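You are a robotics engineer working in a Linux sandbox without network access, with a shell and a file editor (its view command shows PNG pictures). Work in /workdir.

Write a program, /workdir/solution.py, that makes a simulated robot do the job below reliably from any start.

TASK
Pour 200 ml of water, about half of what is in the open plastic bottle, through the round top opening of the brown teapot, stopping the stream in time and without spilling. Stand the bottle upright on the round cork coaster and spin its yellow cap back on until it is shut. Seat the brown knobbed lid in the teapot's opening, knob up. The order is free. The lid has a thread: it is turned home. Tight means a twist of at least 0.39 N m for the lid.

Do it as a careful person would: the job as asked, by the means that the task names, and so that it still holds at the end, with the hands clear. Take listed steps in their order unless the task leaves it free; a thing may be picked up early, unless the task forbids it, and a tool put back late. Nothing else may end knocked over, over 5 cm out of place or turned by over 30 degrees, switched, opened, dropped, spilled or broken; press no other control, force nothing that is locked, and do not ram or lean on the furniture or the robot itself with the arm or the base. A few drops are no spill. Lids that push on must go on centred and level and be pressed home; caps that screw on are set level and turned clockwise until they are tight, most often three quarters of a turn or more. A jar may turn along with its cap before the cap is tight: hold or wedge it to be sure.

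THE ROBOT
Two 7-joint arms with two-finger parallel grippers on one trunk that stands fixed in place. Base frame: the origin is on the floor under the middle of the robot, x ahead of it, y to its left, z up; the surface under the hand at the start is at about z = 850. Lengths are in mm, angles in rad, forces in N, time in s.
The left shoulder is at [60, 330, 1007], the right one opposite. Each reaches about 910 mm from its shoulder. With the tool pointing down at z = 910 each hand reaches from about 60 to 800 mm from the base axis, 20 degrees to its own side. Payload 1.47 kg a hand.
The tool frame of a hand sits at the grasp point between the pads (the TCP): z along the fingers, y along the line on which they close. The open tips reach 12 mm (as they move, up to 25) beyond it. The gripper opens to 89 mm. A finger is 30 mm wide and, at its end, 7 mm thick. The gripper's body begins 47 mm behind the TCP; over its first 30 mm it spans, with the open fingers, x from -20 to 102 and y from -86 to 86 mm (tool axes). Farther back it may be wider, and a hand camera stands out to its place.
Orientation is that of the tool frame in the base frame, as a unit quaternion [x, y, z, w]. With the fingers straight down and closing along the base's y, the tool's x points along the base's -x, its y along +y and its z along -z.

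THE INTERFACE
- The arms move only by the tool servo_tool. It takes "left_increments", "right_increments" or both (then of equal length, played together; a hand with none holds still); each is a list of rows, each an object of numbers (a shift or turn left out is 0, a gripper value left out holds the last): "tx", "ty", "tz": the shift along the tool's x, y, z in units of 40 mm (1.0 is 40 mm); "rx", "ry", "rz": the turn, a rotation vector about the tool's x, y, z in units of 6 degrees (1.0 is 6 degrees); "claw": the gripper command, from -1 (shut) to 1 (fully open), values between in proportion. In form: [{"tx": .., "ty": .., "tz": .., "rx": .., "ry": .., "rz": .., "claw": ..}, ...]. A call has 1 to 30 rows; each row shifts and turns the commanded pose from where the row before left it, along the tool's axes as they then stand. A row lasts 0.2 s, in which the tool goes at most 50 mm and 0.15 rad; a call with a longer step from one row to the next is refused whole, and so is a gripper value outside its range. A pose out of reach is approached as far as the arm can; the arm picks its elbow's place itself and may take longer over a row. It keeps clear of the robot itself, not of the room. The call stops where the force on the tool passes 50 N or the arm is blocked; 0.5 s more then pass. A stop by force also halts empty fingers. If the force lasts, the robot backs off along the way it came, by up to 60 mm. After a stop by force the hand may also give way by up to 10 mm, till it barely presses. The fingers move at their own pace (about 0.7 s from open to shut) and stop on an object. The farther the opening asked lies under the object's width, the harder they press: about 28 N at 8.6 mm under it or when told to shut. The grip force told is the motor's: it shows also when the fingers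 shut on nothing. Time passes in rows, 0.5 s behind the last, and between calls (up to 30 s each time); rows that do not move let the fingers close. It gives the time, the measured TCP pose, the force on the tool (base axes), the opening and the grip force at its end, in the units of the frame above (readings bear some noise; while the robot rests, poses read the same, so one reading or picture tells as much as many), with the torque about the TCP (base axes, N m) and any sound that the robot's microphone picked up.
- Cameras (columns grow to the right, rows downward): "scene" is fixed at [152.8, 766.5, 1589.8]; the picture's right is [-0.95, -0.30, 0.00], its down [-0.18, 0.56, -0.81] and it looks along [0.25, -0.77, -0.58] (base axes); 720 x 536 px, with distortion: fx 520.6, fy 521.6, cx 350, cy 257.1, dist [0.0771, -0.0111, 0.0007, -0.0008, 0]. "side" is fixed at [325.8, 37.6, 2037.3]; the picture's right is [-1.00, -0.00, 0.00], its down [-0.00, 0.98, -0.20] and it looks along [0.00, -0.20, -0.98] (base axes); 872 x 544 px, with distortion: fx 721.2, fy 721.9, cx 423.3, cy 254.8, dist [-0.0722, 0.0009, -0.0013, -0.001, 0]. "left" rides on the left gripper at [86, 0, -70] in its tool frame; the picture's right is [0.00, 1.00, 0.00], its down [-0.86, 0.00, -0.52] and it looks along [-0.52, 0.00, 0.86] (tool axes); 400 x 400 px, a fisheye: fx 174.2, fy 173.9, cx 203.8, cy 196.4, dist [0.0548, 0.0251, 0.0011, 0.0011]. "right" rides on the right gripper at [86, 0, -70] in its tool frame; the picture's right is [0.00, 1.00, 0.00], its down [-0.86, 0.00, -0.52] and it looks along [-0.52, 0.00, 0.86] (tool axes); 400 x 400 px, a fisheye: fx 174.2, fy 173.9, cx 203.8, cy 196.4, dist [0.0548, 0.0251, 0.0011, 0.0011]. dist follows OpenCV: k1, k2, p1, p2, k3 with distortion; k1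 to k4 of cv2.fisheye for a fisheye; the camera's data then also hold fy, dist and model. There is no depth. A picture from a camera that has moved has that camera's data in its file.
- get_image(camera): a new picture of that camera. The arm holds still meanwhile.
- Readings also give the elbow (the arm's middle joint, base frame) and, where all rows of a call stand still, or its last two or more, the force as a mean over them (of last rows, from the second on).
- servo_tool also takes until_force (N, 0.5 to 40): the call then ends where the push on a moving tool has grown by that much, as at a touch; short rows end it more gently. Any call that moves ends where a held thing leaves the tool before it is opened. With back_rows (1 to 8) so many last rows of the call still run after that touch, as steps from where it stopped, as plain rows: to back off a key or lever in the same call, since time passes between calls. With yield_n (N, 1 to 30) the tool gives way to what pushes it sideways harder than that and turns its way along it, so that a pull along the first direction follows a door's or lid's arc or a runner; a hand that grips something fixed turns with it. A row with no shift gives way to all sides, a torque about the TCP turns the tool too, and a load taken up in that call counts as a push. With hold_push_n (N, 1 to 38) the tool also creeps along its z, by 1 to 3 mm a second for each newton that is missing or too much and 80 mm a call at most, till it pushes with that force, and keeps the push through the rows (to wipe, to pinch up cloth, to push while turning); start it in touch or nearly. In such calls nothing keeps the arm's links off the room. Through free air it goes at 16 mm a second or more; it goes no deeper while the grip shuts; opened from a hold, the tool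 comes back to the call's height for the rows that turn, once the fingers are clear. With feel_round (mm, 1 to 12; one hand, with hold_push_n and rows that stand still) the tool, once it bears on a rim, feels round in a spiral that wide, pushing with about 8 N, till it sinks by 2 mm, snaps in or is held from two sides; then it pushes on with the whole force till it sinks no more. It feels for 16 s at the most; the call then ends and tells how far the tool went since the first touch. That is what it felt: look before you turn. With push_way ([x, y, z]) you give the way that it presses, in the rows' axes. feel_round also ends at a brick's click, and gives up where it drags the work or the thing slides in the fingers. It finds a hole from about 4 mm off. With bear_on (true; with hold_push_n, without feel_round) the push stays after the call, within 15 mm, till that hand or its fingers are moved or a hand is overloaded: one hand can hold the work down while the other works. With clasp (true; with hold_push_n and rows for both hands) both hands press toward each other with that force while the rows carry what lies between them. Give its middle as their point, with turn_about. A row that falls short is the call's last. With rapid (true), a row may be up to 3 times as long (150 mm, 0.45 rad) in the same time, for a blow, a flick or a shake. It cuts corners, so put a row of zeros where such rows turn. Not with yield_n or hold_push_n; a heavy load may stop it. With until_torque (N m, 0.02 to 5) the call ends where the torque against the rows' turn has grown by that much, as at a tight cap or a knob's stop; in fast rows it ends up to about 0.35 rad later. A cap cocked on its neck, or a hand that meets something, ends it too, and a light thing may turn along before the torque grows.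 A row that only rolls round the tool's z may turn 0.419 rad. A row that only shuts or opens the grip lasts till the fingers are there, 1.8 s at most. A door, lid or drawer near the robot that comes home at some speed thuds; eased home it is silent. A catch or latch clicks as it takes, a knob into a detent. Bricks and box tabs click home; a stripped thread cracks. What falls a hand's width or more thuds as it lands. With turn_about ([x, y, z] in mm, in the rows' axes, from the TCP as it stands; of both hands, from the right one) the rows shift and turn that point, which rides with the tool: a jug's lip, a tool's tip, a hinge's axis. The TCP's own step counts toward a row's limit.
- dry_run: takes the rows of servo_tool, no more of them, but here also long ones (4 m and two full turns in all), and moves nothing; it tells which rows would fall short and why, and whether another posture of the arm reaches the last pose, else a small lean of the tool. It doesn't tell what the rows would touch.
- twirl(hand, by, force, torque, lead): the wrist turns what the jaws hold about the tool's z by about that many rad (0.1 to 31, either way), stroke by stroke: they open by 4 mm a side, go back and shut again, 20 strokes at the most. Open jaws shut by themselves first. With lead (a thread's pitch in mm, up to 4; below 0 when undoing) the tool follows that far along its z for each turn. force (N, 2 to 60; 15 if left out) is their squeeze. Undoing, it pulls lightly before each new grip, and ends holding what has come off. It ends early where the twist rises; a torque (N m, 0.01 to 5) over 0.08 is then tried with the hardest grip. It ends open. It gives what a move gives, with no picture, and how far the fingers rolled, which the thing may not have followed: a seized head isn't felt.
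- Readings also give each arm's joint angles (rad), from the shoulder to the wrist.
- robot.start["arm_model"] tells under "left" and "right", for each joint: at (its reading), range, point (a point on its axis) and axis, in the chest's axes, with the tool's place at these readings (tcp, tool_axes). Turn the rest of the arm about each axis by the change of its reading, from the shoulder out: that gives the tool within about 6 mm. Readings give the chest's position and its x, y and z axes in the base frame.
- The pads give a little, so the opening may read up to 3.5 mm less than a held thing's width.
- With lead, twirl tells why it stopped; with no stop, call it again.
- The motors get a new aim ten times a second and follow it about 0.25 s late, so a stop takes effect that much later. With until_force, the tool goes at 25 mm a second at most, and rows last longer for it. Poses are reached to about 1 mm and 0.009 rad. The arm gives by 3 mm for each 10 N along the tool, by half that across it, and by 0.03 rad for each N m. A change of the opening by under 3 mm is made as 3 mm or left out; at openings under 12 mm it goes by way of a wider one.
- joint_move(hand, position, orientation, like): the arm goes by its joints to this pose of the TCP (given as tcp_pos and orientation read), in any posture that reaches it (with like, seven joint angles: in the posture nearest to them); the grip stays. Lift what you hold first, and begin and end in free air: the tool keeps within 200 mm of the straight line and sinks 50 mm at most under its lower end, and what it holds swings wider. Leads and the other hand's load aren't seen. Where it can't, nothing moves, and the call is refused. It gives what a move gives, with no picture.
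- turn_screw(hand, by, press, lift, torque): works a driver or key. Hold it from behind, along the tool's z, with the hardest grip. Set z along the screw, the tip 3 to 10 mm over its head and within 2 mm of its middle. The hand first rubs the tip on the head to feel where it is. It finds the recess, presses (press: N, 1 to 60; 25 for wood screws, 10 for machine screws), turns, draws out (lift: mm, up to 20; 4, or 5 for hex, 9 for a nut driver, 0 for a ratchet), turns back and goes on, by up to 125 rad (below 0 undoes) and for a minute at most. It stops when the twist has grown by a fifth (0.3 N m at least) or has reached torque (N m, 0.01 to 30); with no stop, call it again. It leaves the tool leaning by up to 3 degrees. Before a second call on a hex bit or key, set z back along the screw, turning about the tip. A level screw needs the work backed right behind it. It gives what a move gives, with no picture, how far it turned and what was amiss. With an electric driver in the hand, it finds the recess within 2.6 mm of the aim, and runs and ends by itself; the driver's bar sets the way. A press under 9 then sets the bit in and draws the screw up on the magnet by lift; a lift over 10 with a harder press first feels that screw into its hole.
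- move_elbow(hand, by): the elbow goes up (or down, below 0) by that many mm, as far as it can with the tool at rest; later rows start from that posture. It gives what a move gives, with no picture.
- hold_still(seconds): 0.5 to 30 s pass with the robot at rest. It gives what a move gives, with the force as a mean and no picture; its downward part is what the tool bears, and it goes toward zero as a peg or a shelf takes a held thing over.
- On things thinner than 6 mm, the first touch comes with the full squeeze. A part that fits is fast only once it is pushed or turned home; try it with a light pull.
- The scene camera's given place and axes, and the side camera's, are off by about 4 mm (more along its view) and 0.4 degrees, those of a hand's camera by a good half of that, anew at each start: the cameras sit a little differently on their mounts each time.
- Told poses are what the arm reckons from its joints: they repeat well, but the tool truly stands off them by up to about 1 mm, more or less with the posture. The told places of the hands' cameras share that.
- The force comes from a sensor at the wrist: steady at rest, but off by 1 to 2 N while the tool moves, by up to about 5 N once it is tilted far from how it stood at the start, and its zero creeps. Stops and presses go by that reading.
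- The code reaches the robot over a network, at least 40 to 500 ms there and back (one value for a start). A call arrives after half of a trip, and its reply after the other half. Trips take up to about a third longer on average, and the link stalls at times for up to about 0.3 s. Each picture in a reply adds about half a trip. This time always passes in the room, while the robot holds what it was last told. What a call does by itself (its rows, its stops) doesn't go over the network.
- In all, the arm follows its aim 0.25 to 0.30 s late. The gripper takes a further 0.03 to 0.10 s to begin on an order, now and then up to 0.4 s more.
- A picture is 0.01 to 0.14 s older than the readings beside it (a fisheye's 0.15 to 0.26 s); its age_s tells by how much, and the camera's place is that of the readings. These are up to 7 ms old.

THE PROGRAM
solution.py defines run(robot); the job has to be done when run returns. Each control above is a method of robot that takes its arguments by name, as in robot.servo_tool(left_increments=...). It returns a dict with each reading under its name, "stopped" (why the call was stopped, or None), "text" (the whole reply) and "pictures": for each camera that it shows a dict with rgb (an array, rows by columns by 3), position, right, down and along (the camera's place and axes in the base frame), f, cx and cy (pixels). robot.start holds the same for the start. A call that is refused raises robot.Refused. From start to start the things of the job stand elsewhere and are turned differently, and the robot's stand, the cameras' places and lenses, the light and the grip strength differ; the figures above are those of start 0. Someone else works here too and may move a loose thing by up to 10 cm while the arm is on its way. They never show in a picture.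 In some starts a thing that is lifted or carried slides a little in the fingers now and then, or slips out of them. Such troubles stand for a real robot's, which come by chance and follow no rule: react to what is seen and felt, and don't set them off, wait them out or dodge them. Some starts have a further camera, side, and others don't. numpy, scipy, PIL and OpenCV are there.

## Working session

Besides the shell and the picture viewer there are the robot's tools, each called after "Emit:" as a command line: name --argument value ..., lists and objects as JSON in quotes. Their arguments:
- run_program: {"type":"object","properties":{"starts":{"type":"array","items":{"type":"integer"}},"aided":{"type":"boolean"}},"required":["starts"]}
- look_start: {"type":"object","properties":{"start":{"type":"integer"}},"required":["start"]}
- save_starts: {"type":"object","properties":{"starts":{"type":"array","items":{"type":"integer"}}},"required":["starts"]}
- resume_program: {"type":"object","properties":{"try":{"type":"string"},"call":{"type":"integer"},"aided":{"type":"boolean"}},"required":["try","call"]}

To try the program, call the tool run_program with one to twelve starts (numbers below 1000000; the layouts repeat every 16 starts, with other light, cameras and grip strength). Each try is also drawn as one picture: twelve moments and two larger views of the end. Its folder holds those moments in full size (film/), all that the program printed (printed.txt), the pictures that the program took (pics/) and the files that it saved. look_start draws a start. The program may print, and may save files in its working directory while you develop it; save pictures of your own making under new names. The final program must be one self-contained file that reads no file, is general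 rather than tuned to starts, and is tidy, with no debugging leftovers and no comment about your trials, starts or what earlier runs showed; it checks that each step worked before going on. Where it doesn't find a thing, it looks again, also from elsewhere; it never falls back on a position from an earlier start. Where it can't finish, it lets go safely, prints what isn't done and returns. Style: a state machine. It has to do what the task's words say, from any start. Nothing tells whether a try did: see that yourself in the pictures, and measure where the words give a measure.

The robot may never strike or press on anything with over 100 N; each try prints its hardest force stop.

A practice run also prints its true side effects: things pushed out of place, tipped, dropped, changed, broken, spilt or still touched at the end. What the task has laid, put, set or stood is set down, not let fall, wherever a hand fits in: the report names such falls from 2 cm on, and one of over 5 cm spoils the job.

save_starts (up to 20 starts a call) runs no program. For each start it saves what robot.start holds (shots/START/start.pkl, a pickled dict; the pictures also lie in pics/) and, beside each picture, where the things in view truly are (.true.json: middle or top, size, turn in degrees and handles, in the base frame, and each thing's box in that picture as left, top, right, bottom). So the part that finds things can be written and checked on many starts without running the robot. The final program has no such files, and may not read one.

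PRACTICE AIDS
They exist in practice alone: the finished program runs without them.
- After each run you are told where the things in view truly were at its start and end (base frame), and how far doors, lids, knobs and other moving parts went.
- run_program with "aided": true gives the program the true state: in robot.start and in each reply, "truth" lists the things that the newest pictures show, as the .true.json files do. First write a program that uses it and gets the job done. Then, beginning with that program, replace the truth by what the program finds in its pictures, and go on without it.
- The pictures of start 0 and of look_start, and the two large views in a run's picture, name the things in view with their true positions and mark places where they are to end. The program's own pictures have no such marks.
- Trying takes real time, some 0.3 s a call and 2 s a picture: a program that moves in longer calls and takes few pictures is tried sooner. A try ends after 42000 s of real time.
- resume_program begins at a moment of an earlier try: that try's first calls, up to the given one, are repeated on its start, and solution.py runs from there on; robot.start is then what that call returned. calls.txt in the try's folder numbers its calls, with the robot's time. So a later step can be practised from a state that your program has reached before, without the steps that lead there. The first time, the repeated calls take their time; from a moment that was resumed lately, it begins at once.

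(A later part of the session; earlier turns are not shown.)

```bash
cd /workdir && cat src/b_eye.py && cat dev/p10.py dev/pe.py dev/data.py
```

```text
# ----------------------------------------------------------------------------------- sight

ROUND = heading(np.arange(36) * np.pi / 18)
WORKSPACE = (110, 800), (-480, 560)


class Shape:
    """A round thing as a camera sees it.

    It has a colour and a profile of (height, radius). The colour runs `depth` inward from the
    outline, a contrast of `faint` counts as an edge, and a match of `enough` as the thing.
    """

    def __init__(self, colour, profile, depth, faint, enough):
        self.colour, self.depth, self.faint, self.enough = colour, depth, faint, enough
        self.points = np.vstack([radius * ROUND + [0, 0, height] for height, radius in profile])


SHAPES = {
    "bottle": Shape("grey", [(3, 29), (15, 32), (140, 31)], 6, 0.3, 0.5),
    "ring from above": Shape("yellow", [(199.3, 16.3), (203.7, 16.3)], 2.5, 0.2, 0.22),
    "ring from the side": Shape("yellow", [(199.3, 15.3), (203.7, 15.3)], 2.5, 0.25, 0.5),
    "cap on the bottle": Shape("yellow", [(199.3, 16), (216.5, 16)], 4, 0.25, 0.4),
    "cap": Shape("yellow", [(0, 16), (13, 16)], 5, 0.2, 0.45),
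    "coaster": Shape("cork", [(3, 50), (6, 50)], 7, 0.6, 0.5),
    "lid": Shape("brown", [(0, 34), (11.5, 43), (38, 8)], 6, 0.6, 0.6),
    "teapot": Shape("brown", [(2, 42), (16, 58), (35, 71), (55, 72), (78, 68), (98, 58), (119, 41.5)], 7, 0.6, 0.4)}
# Places (toward the spout, up) where the teapot has its spout and handle, and where it has gaps.
TEAPOT_SOLID = np.array([[90, 65], [102, 82], [110, 95], [117, 108], [-80, 98], [-100, 93], [-115, 70], [-103, 40.0]])
TEAPOT_GAPS = np.array([[80, 100], [90, 108], [118, 55], [-88, 65], [-120, 112.0]])


def ramp(values, zero, one):
    return np.clip((values - zero) / (one - zero), 0, 1)


def grid(*axes):
    return np.column_stack(variants(*axes))


class View:
    """A picture from a hand's camera, read as how yellow, brown, cork-like and grey each pixel is.

    Colours count against the camera's tint: the table's colour in its first picture.
    """

    def __init__(self, picture, tint=None):
        self.picture, self.origin = picture, picture["position"]
        self.axes = np.array([picture["right"], picture["down"], picture["along"]])
        self.open = np.zeros(picture["rgb"].shape[:2], np.float32)
        cv2.circle(self.open, (round(picture["cx"]), round(picture["cy"])), round(1.18 * picture["f"]), 1, -1)
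        levels = np.log(cv2.GaussianBlur(picture["rgb"].astype(np.float32), (0, 0), 0.55) + 6)
        if tint is None:
            table = self.project(grid(np.arange(220, 650, 10), np.arange(-350, 400, 10), [TABLE]))
            tint = np.median(self.read(levels, table)[self.read(self.open, table) > 0.9], axis=0)
        self.tint = tint
        red, green, blue = np.moveaxis(levels - tint, 2, 0)
        warmth = green - blue
        redness = red - green - 0.25 * warmth
        self.colours = {
            "yellow": ramp((red + green) / 2 - blue + 0.15 * np.clip(green, -2, 0.6), -0.4, 1.6)
            * ramp(redness, 0.2, 0.1),
            "brown": ramp(redness, 0.06, 0.16) * ramp(redness, 0.6, 0.45) * ramp(red, -1.9, -1.3),
            "cork": ramp(redness + 0.1 * np.clip(green, 0, 0.8), 0.05, 0.12) * ramp(redness, 0.2, 0.15)
            * ramp(green, -0.2, 0.3),
            "grey": ramp(warmth, 0.1, -0.45) * ramp(green, 1.1, 0.8) * ramp(green, -0.8, -0.4)}

    def project(self, points):
        picture = self.picture
        x, y, z = np.moveaxis((points - self.origin) @ self.axes.T, -1, 0)
        off = np.hypot(x, y) + 1e-9
        angle = np.minimum(np.arctan2(off, z), 1.5)
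        scale = angle * np.polyval([*picture["dist"][::-1], 1], angle ** 2) / off
        return np.stack([picture["cx"] + picture["f"] * scale * x, picture["cy"] + picture["fy"] * scale * y], -1)

    @staticmethod
    def read(image, pixels):
        """The image's values at the pixels; zero outside it."""
        flat = pixels.reshape(-1, 2).astype(np.float32)
        rows = np.resize(flat, (len(flat) // 1000 + 1, 1000, 2))
        values = cv2.remap(image, rows, None, cv2.INTER_LINEAR).reshape(-1, *image.shape[2:])
        return values[:len(flat)].reshape(*pixels.shape[:-1], *image.shape[2:])

    def hide(self, points):
        """Leave out what lies behind the hull of the points."""
        cv2.fillConvexPoly(self.open, cv2.convexHull(np.round(self.project(points)).astype(np.int32)), 0)

    def match(self, shape, places):
        """For each place of a thing's foot, how well its colour sets off its outline there, up to 1."""
        pixels = self.project(places[:, None] + shape.points)
        outermost = np.argmax(ROUND[:, :2] @ pixels.transpose(0, 2, 1), axis=2)
        corners = np.take_along_axis(pixels, outermost[..., None], axis=1)
        sides = np.roll(corners, -1, axis=1) - corners
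        outward = sides[..., ::-1] * [1, -1] / (np.linalg.norm(sides, axis=2, keepdims=True) + 1e-9)
        shares = np.linalg.norm(sides / (np.ptp(corners, axis=1, keepdims=True) + 1e-9), axis=2) + 1e-9
        away = np.linalg.norm(places + shape.points.mean(0) - self.origin, axis=1)
        depth = (shape.depth * self.picture["f"] / away)[:, None]
        across = np.hstack([depth * [-1, -0.65, -0.3], np.maximum(depth, 2.2) * [0.3, 0.8, 1.3]])
        rim = corners[:, :, None] + sides[:, :, None] * np.array([1, 3, 5])[:, None] / 6
        samples = rim[:, :, :, None] + across[:, None, None, :, None] * outward[:, :, None, None]
        contrast = self.read(self.colours[shape.colour], samples) @ [1, 1, 1, -1, -1, -1] / 3
        weights = shares[..., None] / 3 * self.read(self.open, samples[..., [0, -1], :]).min(-1)
        edges = np.sum(weights * contrast / np.hypot(contrast, shape.faint), axis=(1, 2))
        return edges / np.maximum(weights.sum(axis=(1, 2)), 0.6 * shares.sum(1))

    def scan(self, shape, places):
        """As match, for many places: those with the least trace of the thing's colour count as zero."""
        middle = shape.points.mean(0)
        pixels = self.project(places[:, None] + middle + 0.9 * (shape.points[::7] - middle))
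        traces = self.read(self.colours[shape.colour] * self.open, pixels).mean(1)
        likely = np.argsort(-traces)[:3000]
        matches = np.zeros(len(places))
        for part in np.array_split(likely, len(likely) // 250 + 1):
            matches[part] = self.match(shape, places[part])
        return matches

    def find(self, name, near, reach, foot, play=0.0):
        """The best place of a thing's foot within the reach, its height free by the play; its match."""
        shape = SHAPES[name]
        centre, limits = np.append(near, foot), np.array([reach, reach, play])
        places = centre + shape.depth * grid(*[np.arange(-count, count + 1) for count in limits // shape.depth])
        matches = self.scan(shape, places)
        steps = grid([-1, 0, 1], [-1, 0, 1], [-1, 0, 1] if play else [0])
        for size, keep in zip(shape.depth / np.array([2, 2, 4, 4, 8, 16]), (30, 12, 8, 6, 4, 2)):
            places = places[np.argsort(-matches)[:keep], None] + size * steps
            places = np.unique(np.clip(places, centre - limits, centre + limits).reshape(-1, 3).round(3), axis=0)
            matches = self.match(shape, places)
        return places[np.argmax(matches)], matches.max()

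    def spout_votes(self, xy):
        """For each way round, how well a spout that points so explains the teapot's picture."""
        def brown(parts):
            pixels = self.project(np.append(xy, TABLE) + parts[:, :1] * ROUND[:, None] + parts[:, 1:] * [0, 0, 1])
            return np.sum((self.read(self.colours["brown"], pixels) - 0.5) * self.read(self.open, pixels), axis=1)
        return brown(TEAPOT_SOLID) - 0.4 * brown(TEAPOT_GAPS)


def search(views, name, taken):
    """The place on the table where the views best agree on a thing, away from those taken; its match."""
    xs, ys = (np.arange(low, high, 4.0) for low, high in WORKSPACE)
    places = grid(xs, ys, [TABLE])
    parts = [name, "ring from above"] if name == "bottle" else [name]
    maps = [sum(cv2.dilate(view.scan(SHAPES[part], places).reshape(len(xs), -1), np.ones((3, 3))) for part in parts)
            for view in views]
    ranked = np.sort(np.maximum(maps, 0), axis=0).reshape(len(views), -1)
    total = ranked[-1] + 0.5 * ranked[:-1].sum(0)
    for xy, radius in taken:
        total[np.linalg.norm(places[:, :2] - xy, axis=1) < radius] = 0
    fits = [view.find(parts[0], places[np.argmax(total), :2], 12, TABLE) for view in views]
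    weights = np.maximum([match for _, match in fits], 0.01) ** 6
    return (weights @ [place for place, _ in fits])[:2] / weights.sum(), ranked[-1, np.argmax(total)]


class Eye:
    """Takes pictures with the hands' cameras, with the hand and what it pinches left out."""

    def __init__(self, rig):
        self.rig = rig
        self.tints = {}

    def view(self, hand, picture, pinched=None):
        view = View(picture, self.tints.get(hand))
        self.tints[hand] = view.tint
        half = self.rig.gap(hand) / 2
        solids = [grid([-60, 0, 22], np.linspace(-75, 75, 7), [-65, -45])]
        for side in (-1, 1):
            solids.append(grid([-16, 16], side * (half + np.array([0, 10])), [-45, 26 - half / 4]))
            solids.append(grid([-18, 18], side * (half + np.array([8, 42])), [-45, -18]))
        if pinched in PINCH_HEIGHTS:
            solids.append(SHAPES[pinched].points * [1.12, 1.12, -1.4] + [0, 0, PINCH_HEIGHTS[pinched] + 6])
        for solid in solids:
            view.hide(self.rig.place(hand) + solid @ self.rig.turn(hand).T)
        return view

    def look(self, hand, pinched=None):
        return self.view(hand, self.rig.call("get_image", camera=hand)["pictures"][hand], pinched)

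    def held_bottle(self, view, name):
        """The held bottle's foot as (ahead, left, up) from the grasp point of a level hand, or None."""
        level, upright = SIDEWAYS @ self.rig.turn("right").T, copy.copy(view)
        upright.origin, upright.axes = level @ (view.origin - self.rig.place("right")), view.axes @ level.T
        place, match = upright.find(name, [GRIP_DEPTH, 0], 15, -GRIP_HEIGHT - 10, 25)
        return place if match > SHAPES[name].enough else None


exec(open('dev/pe.py').read())
from multiprocessing import Pool
cv2.setNumThreads(1)
S=list(shots()); names=sys.argv[1:] or ['teapot','lid','coaster','cap','bottle']
def job(i):
    V=[mk(d) for d in S[2*i:2*i+2]]; T=S[2*i]['T']; o={}; tp=origin('teapot',T['teapot'])[:2]
    for n in names:
        t=origin(n,T[n]); taken=[] if n=='teapot' else [(tp,85)]
        p,m=search(V,n,taken); f,fm=search(V,n,taken+[(t[:2],45 if n!='teapot' else 120)]); sp=0
        if n=='teapot': sp=abs((np.argmax(sum(v.spout_votes(p) for v in V))*10-T[n]['yaw'])%360-180)
        o[n]=(m,distance(p,t),fm,*f,sp)
    return o
t=time.time()
with Pool(2) as P: R=P.map(job,range(len(S)//2))
print(time.time()-t)
for n in names:
    A=np.array([r[n] for r in R]); print(n,'match',np.sort(A[:,0])[[0,1,2,5,28]].round(2),'err',np.sort(A[:,1])[[28,-3,-2,-1]].round(1),'false',np.sort(A[:,2])[[28,-3,-2,-1]].round(2),'wrong',[(STARTS[k],A[k,0].round(2)) for k in np.flatnonzero(A[:,1]>15)])
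    if n=='teapot': print(np.sort(A[:,5])[-10:],[STARTS[k] for k in np.flatnonzero(A[:,5]>25)])
exec(open('/workdir/dev/data.py').read())
import sys,time,os
exec(open('/workdir/src/a_arm.py').read()); exec(open('/workdir/src/b_eye.py').read())
PINCH_HEIGHTS={'lid':48.,'cap':26.}; GRIP_DEPTH=5.; GRIP_HEIGHT=105.
class FR:
    def __init__(s,now): s.now=now
    def place(s,h): return np.array(s.now[h+'_tcp_pos'])
    def turn(s,h): return Rotation.from_quat(s.now[h+'_orientation']).as_matrix()
    def gap(s,h): return s.now[h+'_finger_gap']
TINT={}
def pinched(d):
    g=d['now'][d['hand']+'_finger_gap']
    return 'lid' if 15<g<24 else 'cap' if 28<g<34 and d['hand']=='left' else None
def mk(d):
    h=d['hand']; k=(d['run'],h)
    if k not in TINT: TINT[k]=Eye(FR(d['start'])).view(h,d['start']['pictures'][h]).tint
    e=Eye(FR(d['now'])); e.tints[h]=TINT[k]
    return e.view(h,d['pic'],pinched(d))
def draw(v,name=None,place=None,col=(0,255,0),sc=1,im=None):
    if im is None:
        im=gam(v.picture['rgb']); im[v.open<.5]=im[v.open<.5]//2+np.uint8([60,0,0]); im=cv2.resize(im,None,fx=sc,fy=sc,interpolation=cv2.INTER_CUBIC)
    if name: cv2.polylines(im,[cv2.convexHull(np.round(((v.project(place+SHAPES[name].points)+.5)*sc-.5)*8).astype(np.int32))],True,col,1,cv2.LINE_AA,3)
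    return im
def cmap(v): c=v.colours; return (255*np.clip(np.dstack([c['cork'],c['yellow']+.6*c['cork'],c['brown']+c['yellow']]),0,1)).astype(np.uint8)
import numpy as np, cv2, pickle, json, glob
from scipy.spatial.transform import Rotation
exec(open('/workdir/dev/cam0.py').read())
TRUE={'bottle':'water bottle','teapot':'teapot','lid':'teapot lid','cap':'lid','coaster':'coaster'}
HEIGHT={'bottle':213,'teapot':119,'lid':40,'cap':13,'coaster':6}
def origin(n,t):
    c=np.array(t['centre'],float); c[2]-=HEIGHT[n]/2
    if n=='teapot': a=np.radians(t['yaw']); c[:2]+=3.5*np.array([np.cos(a),np.sin(a)])
    if abs(c[2]-850)<1.1: c[2]=850
    return c
def logged(pattern='runs/*'):
    for f in sorted(glob.glob('/workdir/'+pattern+'/log.pkl')):
        L=pickle.load(open(f,'rb'))
        for e in L:
            if e['name']=='get_image' and e['args']['camera'] in('left','right'):
                h=e['args']['camera']; fresh={t['name']:t for t in e['reply'].get('truth') or []}
                yield dict(run=f.split('/')[-2],n=e['n'],hand=h,pic=e['reply']['pictures'][h],now=e['now'],tag=e['tag'],who=e['who'],start=L[0]['reply'],
                           T={n:fresh[k] for n,k in TRUE.items() if k in fresh},old={n:e['truth'][k] for n,k in TRUE.items() if k in e['truth']})
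def shots():
    for s in STARTS:
        st=pickle.load(open(f'/workdir/shots/{s}/start.pkl','rb')); T=truth(s)
        for h in ('left','right'):
            yield dict(run=f'shot{s}',n=0,hand=h,pic=st['pictures'][h],now=st,tag='start',who='',start=st,T={n:T[k] for n,k in TRUE.items() if k in T})
def gam(im): return (255*(im[:,:,::-1]/255.)**0.7).astype(np.uint8)
def sheet(ims,nc,out='/workdir/v/a.png'):
    h=max(i.shape[0] for i in ims); w=max(i.shape[1] for i in ims)
    ims=[cv2.copyMakeBorder(i,0,h-i.shape[0],0,w-i.shape[1],0) for i in ims]
    while len(ims)%nc: ims.append(np.zeros_like(ims[0]))
    cv2.imwrite(out,np.vstack([np.hstack(ims[i:i+nc]) for i in range(0,len(ims),nc)]))
```

```bash
cd /workdir && cat src/c_rig.py src/c_gauge.py
```

```text
# ----------------------------------------------------------------------------------- robot

class Rig:
    """The robot's controls, with its latest readings and the pose that each hand was sent to."""

    def __init__(self, robot):
        self.robot = robot
        self.now = dict(robot.start)
        self.arms = {hand: Arm(robot.start, hand) for hand in OTHER}
        self.stance = {hand: DOWN for hand in OTHER}
        self.aim = {}
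        for hand in OTHER:
            camera_side = self.turn(hand)[:, 0]
            self.aim[hand] = np.append(self.place(hand), [np.arctan2(camera_side[1], camera_side[0]), 0])

    def call(self, control, **arguments):
        reply = getattr(self.robot, control)(**arguments)
        self.now.update(reply)
        return reply

    def place(self, hand):
        return np.array(self.now[hand + "_tcp_pos"])

    def turn(self, hand):
        return Rotation.from_quat(self.now[hand + "_orientation"]).as_matrix()

    def joints(self, hand):
        return np.array(self.now[hand + "_joint angles"])

    def gap(self, hand):
        return self.now[hand + "_finger_gap"]

    def balls(self, hand):
        centres, radii = self.arms[hand].balls(self.joints(hand))
        return np.column_stack([centres[0], radii])

    def jaws(self, hand, opening):
        claw = float(np.clip(2 * opening / 89 - 1, -1, 1))
        self.call("servo_tool", **{hand + "_increments": [{"claw": claw}]})

    def weigh(self, hand, seconds):
        """The hand's mean load (N, downward) over a rest, and the middle of that time."""
        reply = self.call("hold_still", seconds=seconds)
        return -reply[hand + "_mean force"][2], reply["clock"] - seconds / 2

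    def glide(self, hand, poses, **options):
        """Go through the poses, a row each. Tells why the arm stopped early, if it did."""
        poses = np.asarray(poses)
        places = np.vstack([self.place(hand), poses[:, :3]])
        turns = np.vstack([[self.turn(hand)], orientation(poses, self.stance[hand])])
        shifts = np.einsum("nij,ni->nj", turns[:-1], np.diff(places, axis=0)) / 40
        twists = Rotation.from_matrix(turns[:-1].transpose(0, 2, 1) @ turns[1:]).as_rotvec() / np.radians(6)
        rows = [dict(zip(("tx", "ty", "tz", "rx", "ry", "rz"), row))
                for row in np.hstack([shifts, twists]).tolist()]
        for first in range(0, len(rows), 30):
            reply = self.call("servo_tool", **{hand + "_increments": rows[first:first + 30]}, **options)
            if reply["stopped"]:
                break
        self.aim[hand] = poses[-1]
        if reply["stopped"] or self.miss(hand) > 9:
            self.aim[hand] = self.nearest_pose(hand, poses)
            return reply["stopped"] or "the %s hand fell short of its aim" % hand
        return None

    def miss(self, hand):
        """How far the hand is from its aim, in mm, with 0.01 rad counted as 1 mm."""
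        aim = self.aim[hand]
        twist = Rotation.from_matrix(self.turn(hand).T @ orientation(aim, self.stance[hand]))
        return max(np.linalg.norm(self.place(hand) - aim[:3]), 100 * twist.magnitude())

    def nearest_pose(self, hand, poses):
        """Where the hand stands, with its yaw counted on the same round as the nearest of the poses."""
        near = poses[np.argmin(np.linalg.norm(poses[:, :3] - self.place(hand), axis=1))]
        yaw, _, roll = Rotation.from_matrix(self.turn(hand) @ self.stance[hand].T).as_euler("ZYX")
        return np.append(self.place(hand), [near[3] + (yaw - near[3] + np.pi) % (2 * np.pi) - np.pi, roll])

    def line(self, hand, goal, step):
        """Poses along the straight way to the goal, easing in and out."""
        way = goal - self.aim[hand]
        rows = max(np.linalg.norm(way[:3]) / step, np.linalg.norm(way[3:]) / min(0.12, step / 250))
        pace = np.ones(int(np.ceil(rows)) + 1)
        pace[[0, -1]] = 0.5
        return self.aim[hand] + np.cumsum(pace)[:, None] / pace.sum() * way

    def move(self, hand, *route, step=35):
        for goal in route:
            stopped = self.glide(hand, self.line(hand, goal, step))
            if not stopped and self.miss(hand) > 4:
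                stopped = self.glide(hand, self.line(hand, goal, step))
            if stopped or self.miss(hand) > 5:
                raise Setback(stopped or "the %s hand fell short of its aim" % hand)

    def settle(self, hand, goal):
        """Move, then take out what error is left."""
        self.move(hand, goal, step=15)
        for _ in range(3):
            if self.miss(hand) > 0.7:
                self.move(hand, goal)

    def touch_down(self, hand, lowest, force):
        """Sink till the hand bears with that force, or to the lowest height; the height reached."""
        goal = pose(self.aim[hand][:2], lowest, *self.aim[hand][3:])
        self.glide(hand, self.line(hand, goal, 1.5), until_force=force)
        return self.place(hand)[2]

    def swing(self, hand, goal, stance, like):
        """Go to a pose by the joints, in the posture given. Tells whether the arm took the order."""
        quaternion = Rotation.from_matrix(orientation(goal, stance)).as_quat()
        try:
            self.call("joint_move", hand=hand, position=goal[:3].tolist(),
                      orientation=quaternion.tolist(), like=like.tolist())
        except self.robot.Refused:
            return False
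        self.stance[hand], self.aim[hand] = stance, goal
        if self.miss(hand) > 8:
            self.aim[hand] = self.nearest_pose(hand, goal[None])
            raise Setback("the %s arm did not get to its new posture" % hand)
        return True


# ------------------------------------------------------------------------------------ dose

NEWTONS_PER_ML = 0.00981
# What a bottle of this shape has let out, in ml, once it has rested at a tilt, in degrees.
TILTS = np.array([60, 66, 70, 74, 76, 78, 80, 84, 88, 92, 96, 102.0])
DRAINED = np.array([0, 25, 52, 92, 120, 156, 196, 286, 376, 460, 525, 580.0])
DRAIN_TIME = 3.6                # s, the lag with which the water follows the tilt


class Gauge:
    """Reckons what has been poured from the bottle's tilt and from the load on the wrist.

    The fill is unknown, so every fill is played through, and each counts by how well it
    explains the weighings. The sensor's zero creeps, hangs on the tilt and shifts with each move.
    """

    def __init__(self, clock, tilt):
        self.lacking, self.gain = variants(np.arange(20, 450, 2.0), [0.94, 0.97, 1, 1.03, 1.06])
        self.doubt = ((self.gain - 1) / 0.02) ** 2
        self.belief = np.full(len(self.gain), 1 / len(self.gain))
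        self.out = np.zeros(len(self.gain))
        self.clock, self.tilt, self.moves = clock, tilt, 0
        self.weighings, self.zeros = [], []

    def due(self, tilt):
        return self.gain * (np.interp(tilt, TILTS, DRAINED) - self.lacking)

    def run_to(self, clock):
        share = 1 - np.exp(-max(clock - self.clock, 0) / DRAIN_TIME)
        self.out = self.out + share * np.maximum(self.due(self.tilt) - self.out, 0)
        self.clock = max(clock, self.clock)

    def note_tilt(self, clock, tilt):
        self.run_to(clock)
        self.tilt, self.moves = tilt, self.moves + 1

    def note_load(self, load, clock):
        self.run_to(clock)
        self.weighings.append([clock, self.tilt, self.moves])
        self.zeros.append(load / NEWTONS_PER_ML + self.out)
        time, tilt, move = (np.array(self.weighings) - self.weighings[0]).T
        spread = (np.eye(len(time)) + 1.6 ** 2 * np.minimum.outer(time, time) + np.outer(tilt, tilt)
                  + 11 ** 2 * np.equal.outer(move, move) + 1e6)
        zeros = np.array(self.zeros) - self.zeros[0]
        misfit = np.sum(zeros * np.linalg.solve(spread, zeros), axis=0) + self.doubt
        self.belief = np.exp((misfit.min() - misfit) / 2)
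        self.belief /= self.belief.sum()

    def poured(self, seconds_on=0.0):
        """What is out now, or will be after so many more seconds at this tilt."""
        flowing = np.maximum(self.due(self.tilt) - self.out, 0)
        return float(self.belief @ (self.out + (1 - np.exp(-seconds_on / DRAIN_TIME)) * flowing))

    def tilt_for(self, amount):
        return float(np.interp(self.belief @ (self.lacking + amount / self.gain), DRAINED, TILTS))
```

```bash
cd /workdir && cat src/d_job.py
```

```text
# ------------------------------------------------------------------------------------- job

DOSE = 200.0                    # ml
TWIST = 0.5                     # N m, safely over the 0.39 that counts as tight
THREAD_PITCH = 3.0

GRIP_HEIGHT, GRIP_DEPTH = 105.0, 5.0    # the bottle's foot under, and its axis beyond, the grasp point
STAND_OFF = 75.0                # the open fingers are clear of the bottle this far back
CARRY = RIM + GRIP_HEIGHT + 35  # the held bottle clears the teapot
LOOK_TILT, DRY_TILT, LAST_TILT = 55.0, 64.0, 98.0       # degrees
LID_GRIP, CAP_GRIP = 48.0, 26.0         # height of the grasp point over the thing's underside
LID_SINK, CAP_SINK = 10.0, 8.0          # how far each reaches down past its rim when home
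SQUEEZE = {"bottle": 52.5, "lid": 0, "cap": 0}          # openings asked for; a harder grip cracks the bottle
WIDTHS = {"bottle": (53.5, 66), "lid": (14, 25), "cap": (26, 36)}
YAWS = np.radians(np.arange(-180, 180, 15.0))
ATTEMPTS = 4

BOTTLE_BALLS = np.array([[30, 34], [65, 34], [100, 34], [135, 32], [170, 22], [200, 18.0]])  # height, radius
PINCHED_BALLS = {"lid": [[0, 0, 22, 43.0]], "cap": [[0, 0, 20, 17.0]]}


def teapot_balls(xy, spout):
    balls = [[*xy, TABLE + 55, 72]]
    balls += [[*(xy + 28 * way[:2]), RIM - 19, 22] for way in heading(np.arange(6) * np.pi / 3)]
    for out, height, radius in ((-90, 65, 38), (85, 60, 24), (105, 85, 18), (120, 105, 16)):
        balls.append([*(xy + out * heading(spout)[:2]), TABLE + height, radius])
    return np.array(balls)


class Job:
    """The state machine. Each state does one step, checks it and names the next state."""

    def __init__(self, robot):
        self.rig = Rig(robot)
        self.eye = Eye(self.rig)
        self.at = {}
        self.spout = 0.0
        self.held = {hand: None for hand in OTHER}
        self.taken_from = {}
        self.first_seen_in_hand = {}
        self.slide = {hand: np.zeros(3) for hand in OTHER}
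        self.poured = 0.0
        self.done = dict.fromkeys(("pour", "stand", "lid", "cap"), False)
        self.setbacks = dict.fromkeys(self.done, 0)
        self.goal = "pour"

    # --- planning

    def bottle_foot(self):
        on_coaster = "coaster" in self.at and distance(self.at["bottle"], self.at["coaster"]) < COASTER_RADIUS
        return TABLE + COASTER_HEIGHT * on_coaster

    def room(self, hand, floor=CLUTTER - 15, ignoring=None, bottle_in_hand=False):
        """The surroundings of one arm as they stand now."""
        things = [[0, 0, 0, 1.0]]
        load = PINCHED_BALLS.get(self.held[hand])
        if "teapot" in self.at and ignoring != "teapot":
            things.extend(teapot_balls(self.at["teapot"], self.spout))
        if bottle_in_hand or self.held[hand] == "bottle":
            centres = [[GRIP_DEPTH, 0, height - GRIP_HEIGHT] for height in BOTTLE_BALLS[:, 0]] @ SIDEWAYS
            load = np.column_stack([centres + self.slide[hand], BOTTLE_BALLS[:, 1]])
        elif "bottle" in self.at and ignoring != "bottle":
            things.extend([*self.at["bottle"], TABLE + height + 3, radius] for height, radius in BOTTLE_BALLS)
        return Room(np.array(things), self.rig.balls(OTHER[hand]), floor, load)

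    def swing_to(self, hand, stance, route, room, liking=0.0, sequel=None):
        """Of a route's variants choose the easiest, and bring the empty hand to its first pose."""
        self.rise(hand)
        arm, joints = self.rig.arms[hand], self.rig.joints(hand)
        route = np.stack(np.broadcast_arrays(*route))
        starts, which = arm.postures(joints, route[0], stance, room)
        if len(starts):
            ends, cost = arm.follow(starts, route[:, which], stance, room)
            cost += arm.swing_strain(joints, starts, self.room(hand))
            cost += np.broadcast_to(liking, route.shape[1])[which]
            best = np.argsort(cost)
            best = best[np.isfinite(cost[best])]
            if sequel and len(best):
                best = best[np.sort(np.concatenate([np.flatnonzero(which[best] == k)[:3] for k in set(which)]))][:48]
                total = cost[best] + np.minimum(sequel(ends[best], route[-1, which[best]]), 50)
                best = best[np.argsort(total)]
            for k in best[:8]:
                if self.rig.swing(hand, route[0, which[k]], stance, starts[k]):
                    return route[:, which[k]]
        raise Setback("the %s arm has no clear way there" % hand)

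    def choose(self, hand, route, room, liking=0.0, sequel=None):
        """Of a route's variants, the easiest one to follow from where the hand is, and its number."""
        route = np.stack(np.broadcast_arrays(*route))
        joints = np.tile(self.rig.joints(hand), (route.shape[1], 1))
        ends, cost = self.rig.arms[hand].follow(joints, [self.rig.aim[hand], *route], self.rig.stance[hand], room)
        cost += liking + 0.04 * np.abs(route[0, :, 3] - self.rig.aim[hand][3])
        best = np.argsort(cost)[:24]
        best = best[np.isfinite(cost[best])]
        if not len(best):
            raise Setback("the %s arm has no clear way there" % hand)
        if sequel:
            best = best[np.argsort(cost[best] + np.minimum(sequel(ends[best], route[-1, best]), 50))]
        return route[:, best[0]], best[0]

    def pour_pose(self, way, degrees):
        """The hand's pose that keeps the tilted bottle's lip just over the teapot's opening.

        The way is the hand's yaw, the side that it rolls to, and a lift that clears the spout.
        """
        yaw, side, lift = way
        tilt, toward = np.radians(degrees), (side * heading(yaw - np.pi / 2).T[:2]).T
        ahead, _, rise = SIDEWAYS @ self.slide["right"] + [GRIP_DEPTH, 0, BOTTLE_HEIGHT - GRIP_HEIGHT]
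        lip_out = rise * np.sin(tilt) + LIP_RADIUS * np.cos(tilt)
        lip_up = rise * np.cos(tilt) - LIP_RADIUS * np.sin(tilt)
        clear = np.interp(degrees, [55, 64, 72, 85, 100], [100, 68, 48, 30, 24])
        clear = clear + lift * np.interp(degrees, [64, 85, 92], [1, 0.5, 0])
        return pose(self.at["teapot"] - (lip_out + 12) * toward, RIM + clear - lip_up, yaw, side * tilt, -ahead)

    def pour_route(self, way):
        """Carry the bottle near the teapot, lean it to look past it, pour, and stand it up again."""
        leaning = self.pour_pose(way, LOOK_TILT)
        xy, yaw, roll = leaning[..., :2], leaning[..., 3], leaning[..., 4]
        tilts = [self.pour_pose(way, degrees) for degrees in (DRY_TILT, 72, 85, LAST_TILT - 3)]
        return [pose(xy, CARRY, yaw, 0, -80), pose(xy, CARRY, yaw, roll, -80), pose(xy, CARRY - 30, yaw, roll),
                *tilts, tilts[0], pose(xy, CARRY, yaw, roll), pose(xy, CARRY, yaw)]

    @staticmethod
    def stand_route(xy, foot, yaw):
        """Carry the bottle to a place, lower it and draw back."""
        return [pose(xy, CARRY, yaw, 0, -GRIP_DEPTH), pose(xy, foot + GRIP_HEIGHT, yaw, 0, -GRIP_DEPTH),
                pose(xy, foot + GRIP_HEIGHT, yaw, 0, -STAND_OFF), pose(xy, CARRY, yaw, 0, -STAND_OFF)]

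    def cost_of_standing(self, joints, poses):
        k, turn = variants(np.arange(len(joints)), np.radians(np.arange(-150, 151, 30)))
        route = self.stand_route(self.at.get("coaster", self.at["bottle"]), TABLE, poses[k, 3] + turn)
        room = self.room("right", bottle_in_hand=True)
        _, cost = self.rig.arms["right"].follow(joints[k], [poses[k], *route[:2]], SIDEWAYS, room)
        return (cost + 0.04 * np.abs(turn)).reshape(len(joints), -1).min(1)

    def cost_of_pouring(self, joints, poses):
        k, turn, side, lift = variants(np.arange(len(joints)), np.radians(np.arange(-140, 141, 20)), [-1, 1], [0, 36])
        route = self.pour_route((poses[k, 3] + turn, side, lift))
        room = self.room("right", floor=TABLE + 42, bottle_in_hand=True)
        ends, cost = self.rig.arms["right"].follow(joints[k], [poses[k], *route], SIDEWAYS, room)
        cost = (cost + 0.04 * np.abs(turn) + lift / 40).reshape(len(joints), -1)
        best = np.arange(len(joints)) * cost.shape[1] + cost.argmin(1)
        return cost.min(1) + np.minimum(self.cost_of_standing(ends[best], route[-1][best]), 20)

    def cost_of_crowding(self, joints, poses):
        """How near the steadying arm comes to the space that the left arm needs for the cap."""
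        top = np.array([*self.at["bottle"], TABLE + 470])
        shoulder = self.rig.arms["left"].point[1] + [0, 0, 200]
        needed = np.array([[*(top + share * (shoulder - top)), 120] for share in (0, 0.3, 0.6, 1)])
        centres, radii = self.rig.arms["right"].balls(joints)
        return 2 * np.maximum(0, 1 - least_gap(centres[:, :13], radii[:13], needed) / 100) ** 2

    # --- small acts

    def rise(self, hand):
        """Up and clear of the things, drawing in toward the shoulder where the reach demands it."""
        aim, arm = self.rig.aim[hand], self.rig.arms[hand]
        if aim[2] > HIGH - 65:
            return
        height, share = variants([HIGH, HIGH - 60], [0, 0.1, 0.2, 0.3, -0.2])
        xy = aim[:2] + share[:, None] * (arm.point[1, :2] - aim[:2])
        try:
            route, _ = self.choose(hand, [pose(xy, height, *aim[3:])], self.room(hand, floor=TABLE - 30),
                                   (HIGH - height) / 100 + 2 * np.abs(share))
        except Setback:
            route = [pose(aim[:2], HIGH - 60, *aim[3:])]
        self.rig.move(hand, *route)

    def park(self, hand):
        """Out to the hand's own side, its camera looking in over the work."""
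        side = 1 if hand == "left" else -1
        x, y, yaw = variants([260, 330, 400], [520, 570], side * np.radians([60, 90, 120]))
        spots = np.column_stack([x, side * y])
        self.rise(hand)
        if self.held[hand]:
            k, turn = variants(np.arange(len(spots)), YAWS)
            route, _ = self.choose(hand, [pose(spots[k], TABLE + 440, self.rig.aim[hand][3] + turn)], self.room(hand))
            self.rig.move(hand, *route)
        elif side * self.rig.aim[hand][1] < 510 or self.rig.stance[hand] is SIDEWAYS or self.eye.facing_away(hand):
            self.swing_to(hand, DOWN, [pose(spots, TABLE + 440, yaw)], self.room(hand), (570 - y) / 300)

    def see(self, hand, name, foot=TABLE):
        """Take a new picture of a thing and note where it is; how far that is from before."""
        spot = self.eye.locate(hand, name, self.at[name], foot)
        if spot is None:
            raise Setback("the %s is not to be seen where it was" % name)
        moved, self.at[name] = distance(spot, self.at[name]), spot
        return moved

    def centre_on(self, hand, name, looks, foot=TABLE):
        """Find a thing's middle from two opposite sides, so that the camera's own error cancels.

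        The looks are poses planned for the place where the thing was thought to be.
        """
        planned = self.at[name]
        spots = []
        for look in looks:
            self.rig.move(hand, look)
            self.see(hand, name, foot)
            if distance(self.at[name], planned) > 25:
                raise Moved(name)
            spots.append(self.at[name])
        if distance(*spots) > 14:
            raise Moved(name)
        self.at[name] = np.mean(spots, axis=0)

    def grip(self, hand, name):
        self.rig.jaws(hand, SQUEEZE[name])
        self.held[hand] = name
        self.taken_from[hand] = self.rig.aim[hand]
        self.first_seen_in_hand.pop(hand, None)
        self.check_grip(hand)

    def check_grip(self, hand):
        """Make sure that the thing is still held; note how far it has slid, and by how much more."""
        name = self.held[hand]
        narrowest, widest = WIDTHS[name]
        if not narrowest < self.rig.gap(hand) < widest:
            raise Setback("the %s is not in the fingers as it should be" % name)
        seen = self.eye.in_hand(hand, name, self.first_seen_in_hand.get(hand))
        if seen is None:
            return 0.0
        slide = seen - self.first_seen_in_hand.setdefault(hand, seen)
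        more = float(np.linalg.norm(slide - self.slide[hand]))
        if more > 1.5:
            self.slide[hand] = slide
        return more

    def let_go(self, hand):
        aim = self.rig.aim[hand]
        sideways = self.rig.stance[hand] is SIDEWAYS
        self.rig.jaws(hand, 89 if sideways else 55)
        self.held[hand], self.slide[hand] = None, np.zeros(3)
        if sideways:
            self.rig.move(hand, pose(aim[:2], aim[2], aim[3], 0, GRIP_DEPTH - STAND_OFF), step=15)
        else:
            self.rig.move(hand, pose(aim[:2], aim[2] + 30, aim[3]), step=10)

    def grasp_bottle(self, sequel=None):
        """Close the right hand round the standing bottle, from the side."""
        rig, foot = self.rig, self.bottle_foot()
        height = foot + GRIP_HEIGHT
        rig.jaws("right", 89)
        xy = self.at["bottle"]
        route = [pose(xy, HIGH - 20, YAWS, 0, -STAND_OFF - 35), pose(xy, height + 100, YAWS, 0, -STAND_OFF - 20),
                 pose(xy, height, YAWS, 0, -STAND_OFF), pose(xy, height, YAWS, 0, -GRIP_DEPTH),
                 pose(xy, CARRY, YAWS, 0, -GRIP_DEPTH)]
        route = self.swing_to("right", SIDEWAYS, route, self.room("right", ignoring="bottle"), sequel=sequel)
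        yaw = route[0, 3]
        for waypoint in route[1:3]:
            self.see("right", "bottle", foot)
            if distance(self.at["bottle"], xy) > 20:
                raise Moved("bottle")
            rig.move("right", waypoint + [*(self.at["bottle"] - xy), 0, 0, 0], step=20)
        for back in (45, GRIP_DEPTH, GRIP_DEPTH):
            if self.see("right", "bottle", foot) > 9:
                rig.move("right", route[2] + [*(rig.aim["right"][:2] - route[2, :2]) @ np.outer(*[heading(yaw + np.pi / 2)[:2]] * 2), 0, 0, 0], step=15)
                raise Moved("bottle")
            rig.move("right", pose(self.at["bottle"], height, yaw, 0, -back), step=15)
        self.grip("right", "bottle")

    def pinch(self, hand, name, grip_height):
        """Pick a small round thing off the table, from above."""
        rig, xy = self.rig, self.at[name]
        rig.jaws(hand, 60)
        yaw, half_turn, look = variants(YAWS[::2], [-np.pi, np.pi], [TABLE + 120, TABLE + 250])
        last = yaw + half_turn
        route = [pose(xy, HIGH, yaw), pose(xy, look, yaw), pose(xy, look, last),
                 pose(xy, TABLE + grip_height, last), pose(xy, HIGH, last)]
        route = self.swing_to(hand, DOWN, route, self.room(hand, floor=TABLE - 30), (look - TABLE) / 150)
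        if self.see(hand, name) > 20:
            raise Moved(name)
        self.at[name] = xy
        self.centre_on(hand, name, route[1:3])
        xy, yaw = self.at[name], route[-1, 3]
        rig.move(hand, pose(xy, TABLE + grip_height + 30, yaw))
        if self.see(hand, name) > 9:
            raise Moved(name)
        self.at[name] = xy
        rig.settle(hand, pose(xy, TABLE + grip_height, yaw))
        self.grip(hand, name)
        rig.move(hand, pose(xy, TABLE + grip_height + 15, yaw), step=8)
        self.check_grip(hand)

    def hold_over(self, hand, target, foot, home, look_height, aside):
        """Carry the held thing over its target, find the target's middle and line up on it."""
        rig, xy = self.rig, self.at[target]
        self.rise(hand)
        turn, half_turn, above = variants(np.radians(np.arange(-300, 301, 20)), [-np.pi, np.pi], [40, 0])
        yaw = rig.aim[hand][3] + turn
        last = yaw + half_turn
        looks = [pose(xy, look_height + above, yaw, 0, -aside), pose(xy, look_height, yaw, 0, -aside),
                 pose(xy, look_height, last, 0, -aside)]
        route, _ = self.choose(hand, [*looks, pose(xy, home + 25, last), pose(xy, home, last)],
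                               self.room(hand, ignoring=target), (40 - above) / 100)
        rig.move(hand, route[0])
        self.check_grip(hand)
        self.centre_on(hand, target, route[1:3], foot)
        self.check_grip(hand)
        yaw = route[-1, 3]
        offset = orientation(route[-1], DOWN) @ self.slide[hand]
        rig.move(hand, pose(self.at[target] - offset[:2], home + 30 - offset[2], yaw))
        return self.at[target] - offset[:2], home - offset[2], yaw

    def bottle_tilt(self):
        """The held bottle's tilt, in degrees."""
        return float(np.degrees(np.arccos((self.rig.turn("right") @ SIDEWAYS[2])[2])))

    def tip(self, way, gauge, *tilts):
        stopped = self.rig.glide("right", [self.pour_pose(way, degrees) for degrees in tilts])
        gauge.note_tilt(self.rig.now["clock"] - 0.15 - 0.2 * len(tilts), self.bottle_tilt())
        if stopped:
            raise Setback(stopped)

    def weigh_at_rest(self, way, gauge):
        """Several weighings with a nudge between them, which evens out the sensor's shifts."""
        for nudge in (1, 0) * 4:
            self.tip(way, gauge, DRY_TILT - nudge)
            gauge.note_load(*self.rig.weigh("right", 0.5))

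    def stream(self, way, gauge, amount):
        """Tilt step by step, weighing in between, till the amount is out; then cut the stream."""
        tilt = max(DRY_TILT + 8, gauge.tilt_for(gauge.poured()) if gauge.poured() > 20 else 0)
        self.tip(way, gauge, *np.linspace(DRY_TILT, tilt, 8)[1:])
        began = stepped = gauge.clock
        try:
            while gauge.poured(1.3) < amount:
                if gauge.clock - began > 150:
                    raise Setback("the water does not come")
                step = min(gauge.tilt_for(amount + 9) - gauge.tilt, 3, LAST_TILT - tilt)
                if step > 0.3 and gauge.clock - stepped > 5:
                    self.check_grip("right")
                    if self.eye.has_left("right", "teapot", self.at["teapot"]):
                        raise Moved("teapot")
                    tilt = gauge.tilt + step
                    self.tip(way, gauge, tilt)
                    stepped = gauge.clock
                gauge.note_load(*self.rig.weigh("right", 0.5))
        finally:
            self.tip(way, gauge, *np.linspace(tilt, DRY_TILT, 7)[1:])

    def dose(self, way):
        """Pour what is still missing, and weigh the bottle before and after."""
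        gauge, before = Gauge(self.rig.now["clock"], DRY_TILT), self.poured
        try:
            self.weigh_at_rest(way, gauge)
            for _ in range(3):
                if before + gauge.poured() < DOSE - 7:
                    self.stream(way, gauge, DOSE - before)
                    self.weigh_at_rest(way, gauge)
        finally:
            self.poured = before + gauge.poured()

    # --- states

    def survey(self):
        for name, xy in self.eye.survey(self.at).items():
            self.at[name] = xy
        for hand in OTHER:
            if len(self.at) < 5:
                self.park(hand)
                self.eye.picture(hand), self.eye.picture(OTHER[hand])
                self.at.update(self.eye.survey(self.at))
        self.spout = self.eye.spout
        return self.next_step()

    def next_step(self):
        for self.goal, state in (("pour", "take_bottle"), ("stand", "take_bottle"), ("lid", "take_lid"), ("cap", "take_cap")):
            if not self.done[self.goal] and self.setbacks[self.goal] < ATTEMPTS:
                return state
        return "finish"

    def take_bottle(self):
        self.park("left")
        self.grasp_bottle(self.cost_of_pouring if self.goal == "pour" else self.cost_of_standing)
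        aim = self.rig.aim["right"]
        self.rig.move("right", pose(aim[:2], aim[2] + 12, aim[3]), step=5)
        self.check_grip("right")
        self.rig.move("right", pose(aim[:2], CARRY, aim[3]), step=20)
        self.check_grip("right")
        return "pour" if self.goal == "pour" else "stand_bottle"

    def pour(self):
        rig = self.rig
        turn, side, lift = variants(np.radians(np.arange(-170, 171, 10)), [-1, 1], [0, 36])
        ways = np.array([rig.aim["right"][3] + turn, side, lift])
        route, k = self.choose("right", self.pour_route(ways), self.room("right", floor=TABLE + 42), lift / 40,
                               self.cost_of_standing)
        way = ways[:, k]
        rig.move("right", *route[:2], step=22)
        self.check_grip("right")
        if self.see("right", "teapot") > 20:
            rig.move("right", route[0], step=22)
            raise Moved("teapot")
        try:
            rig.move("right", *self.pour_route(way)[2:4], step=15)
            self.check_grip("right")
            if self.see("right", "teapot") > 15:
                raise Moved("teapot")
            self.dose(way)
        finally:
            aim = rig.aim["right"]
            rig.move("right", pose(aim[:2], CARRY, *route[1, 3:]), pose(aim[:2], CARRY, aim[3]), step=22)
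        self.done["pour"] = True
        self.goal = "stand"
        return "stand_bottle"

    def stand_bottle(self):
        rig, foot = self.rig, TABLE + COASTER_HEIGHT
        self.check_grip("right")
        self.see("left", "coaster")
        xy = self.at["coaster"]
        yaws = rig.aim["right"][3] + np.radians(np.arange(-170, 171, 10))
        route, _ = self.choose("right", self.stand_route(xy, foot, yaws), self.room("right"))
        rig.move("right", route[0], step=25)
        self.check_grip("right")
        if self.see("left", "coaster") > 15:
            raise Moved("coaster")
        ahead, _, rise = SIDEWAYS @ self.slide["right"]
        home = foot + GRIP_HEIGHT - rise
        rig.move("right", pose(xy, home + 25, route[0, 3], 0, -GRIP_DEPTH - ahead), step=20)
        self.check_grip("right")
        rig.touch_down("right", home - 12, 4)
        self.let_go("right")
        self.at["bottle"] = xy
        self.see("right", "bottle", foot)
        self.see("right", "coaster")
        self.done["stand"] = True
        return self.next_step()

    def take_lid(self):
        self.pinch("right", "lid", LID_GRIP)
        return "seat_lid"

    def seat_lid(self):
        rig = self.rig
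        xy, home, yaw = self.hold_over("right", "teapot", TABLE, RIM - LID_SINK + LID_GRIP, RIM + 90, 55)
        rig.settle("right", pose(xy, home + LID_SINK + 5, yaw))
        self.check_grip("right")
        rig.touch_down("right", home - 6, 4)
        self.let_go("right")
        self.eye.picture("right")
        self.done["lid"] = True
        return self.next_step()

    def take_cap(self):
        self.park("right")
        self.pinch("left", "cap", CAP_GRIP)
        self.park("left")
        return "steady_bottle"

    def steady_bottle(self):
        self.grasp_bottle(self.cost_of_crowding)
        return "screw_cap"

    def screw_cap(self):
        rig, foot = self.rig, self.bottle_foot()
        mouth = foot + BOTTLE_HEIGHT
        xy, home, yaw = self.hold_over("left", "bottle", foot, mouth - CAP_SINK + CAP_GRIP, mouth + 80, 15)
        rig.settle("left", pose(xy, home + CAP_SINK + 4, yaw))
        self.check_grip("left")
        rig.touch_down("left", home - 2, 4)
        self.eye.picture("right")
        rig.call("twirl", hand="left", by=20, force=20, torque=TWIST, lead=THREAD_PITCH)
        rig.aim["left"] = rig.nearest_pose("left", rig.aim["left"][None])
        self.let_go("left")
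        self.eye.picture("left"), self.eye.picture("right")
        self.park("left")
        self.let_go("right")
        self.eye.picture("right")
        self.rise("right")
        self.eye.picture("left"), self.eye.picture("right")
        self.done["cap"] = True
        return self.next_step()

    def run(self):
        state, moves = "survey", 0
        while state != "finish":
            try:
                state = getattr(self, state)()
            except Moved as news:
                print("%s: %s" % (state, news))
                moves += 1
                if moves > 6:
                    raise
            except Setback as news:
                print("%s: %s" % (state, news))
                for camera in ("left", "right", "scene"):
                    self.eye.picture(camera)
                return


def run(robot):
    Job(robot).run()
```

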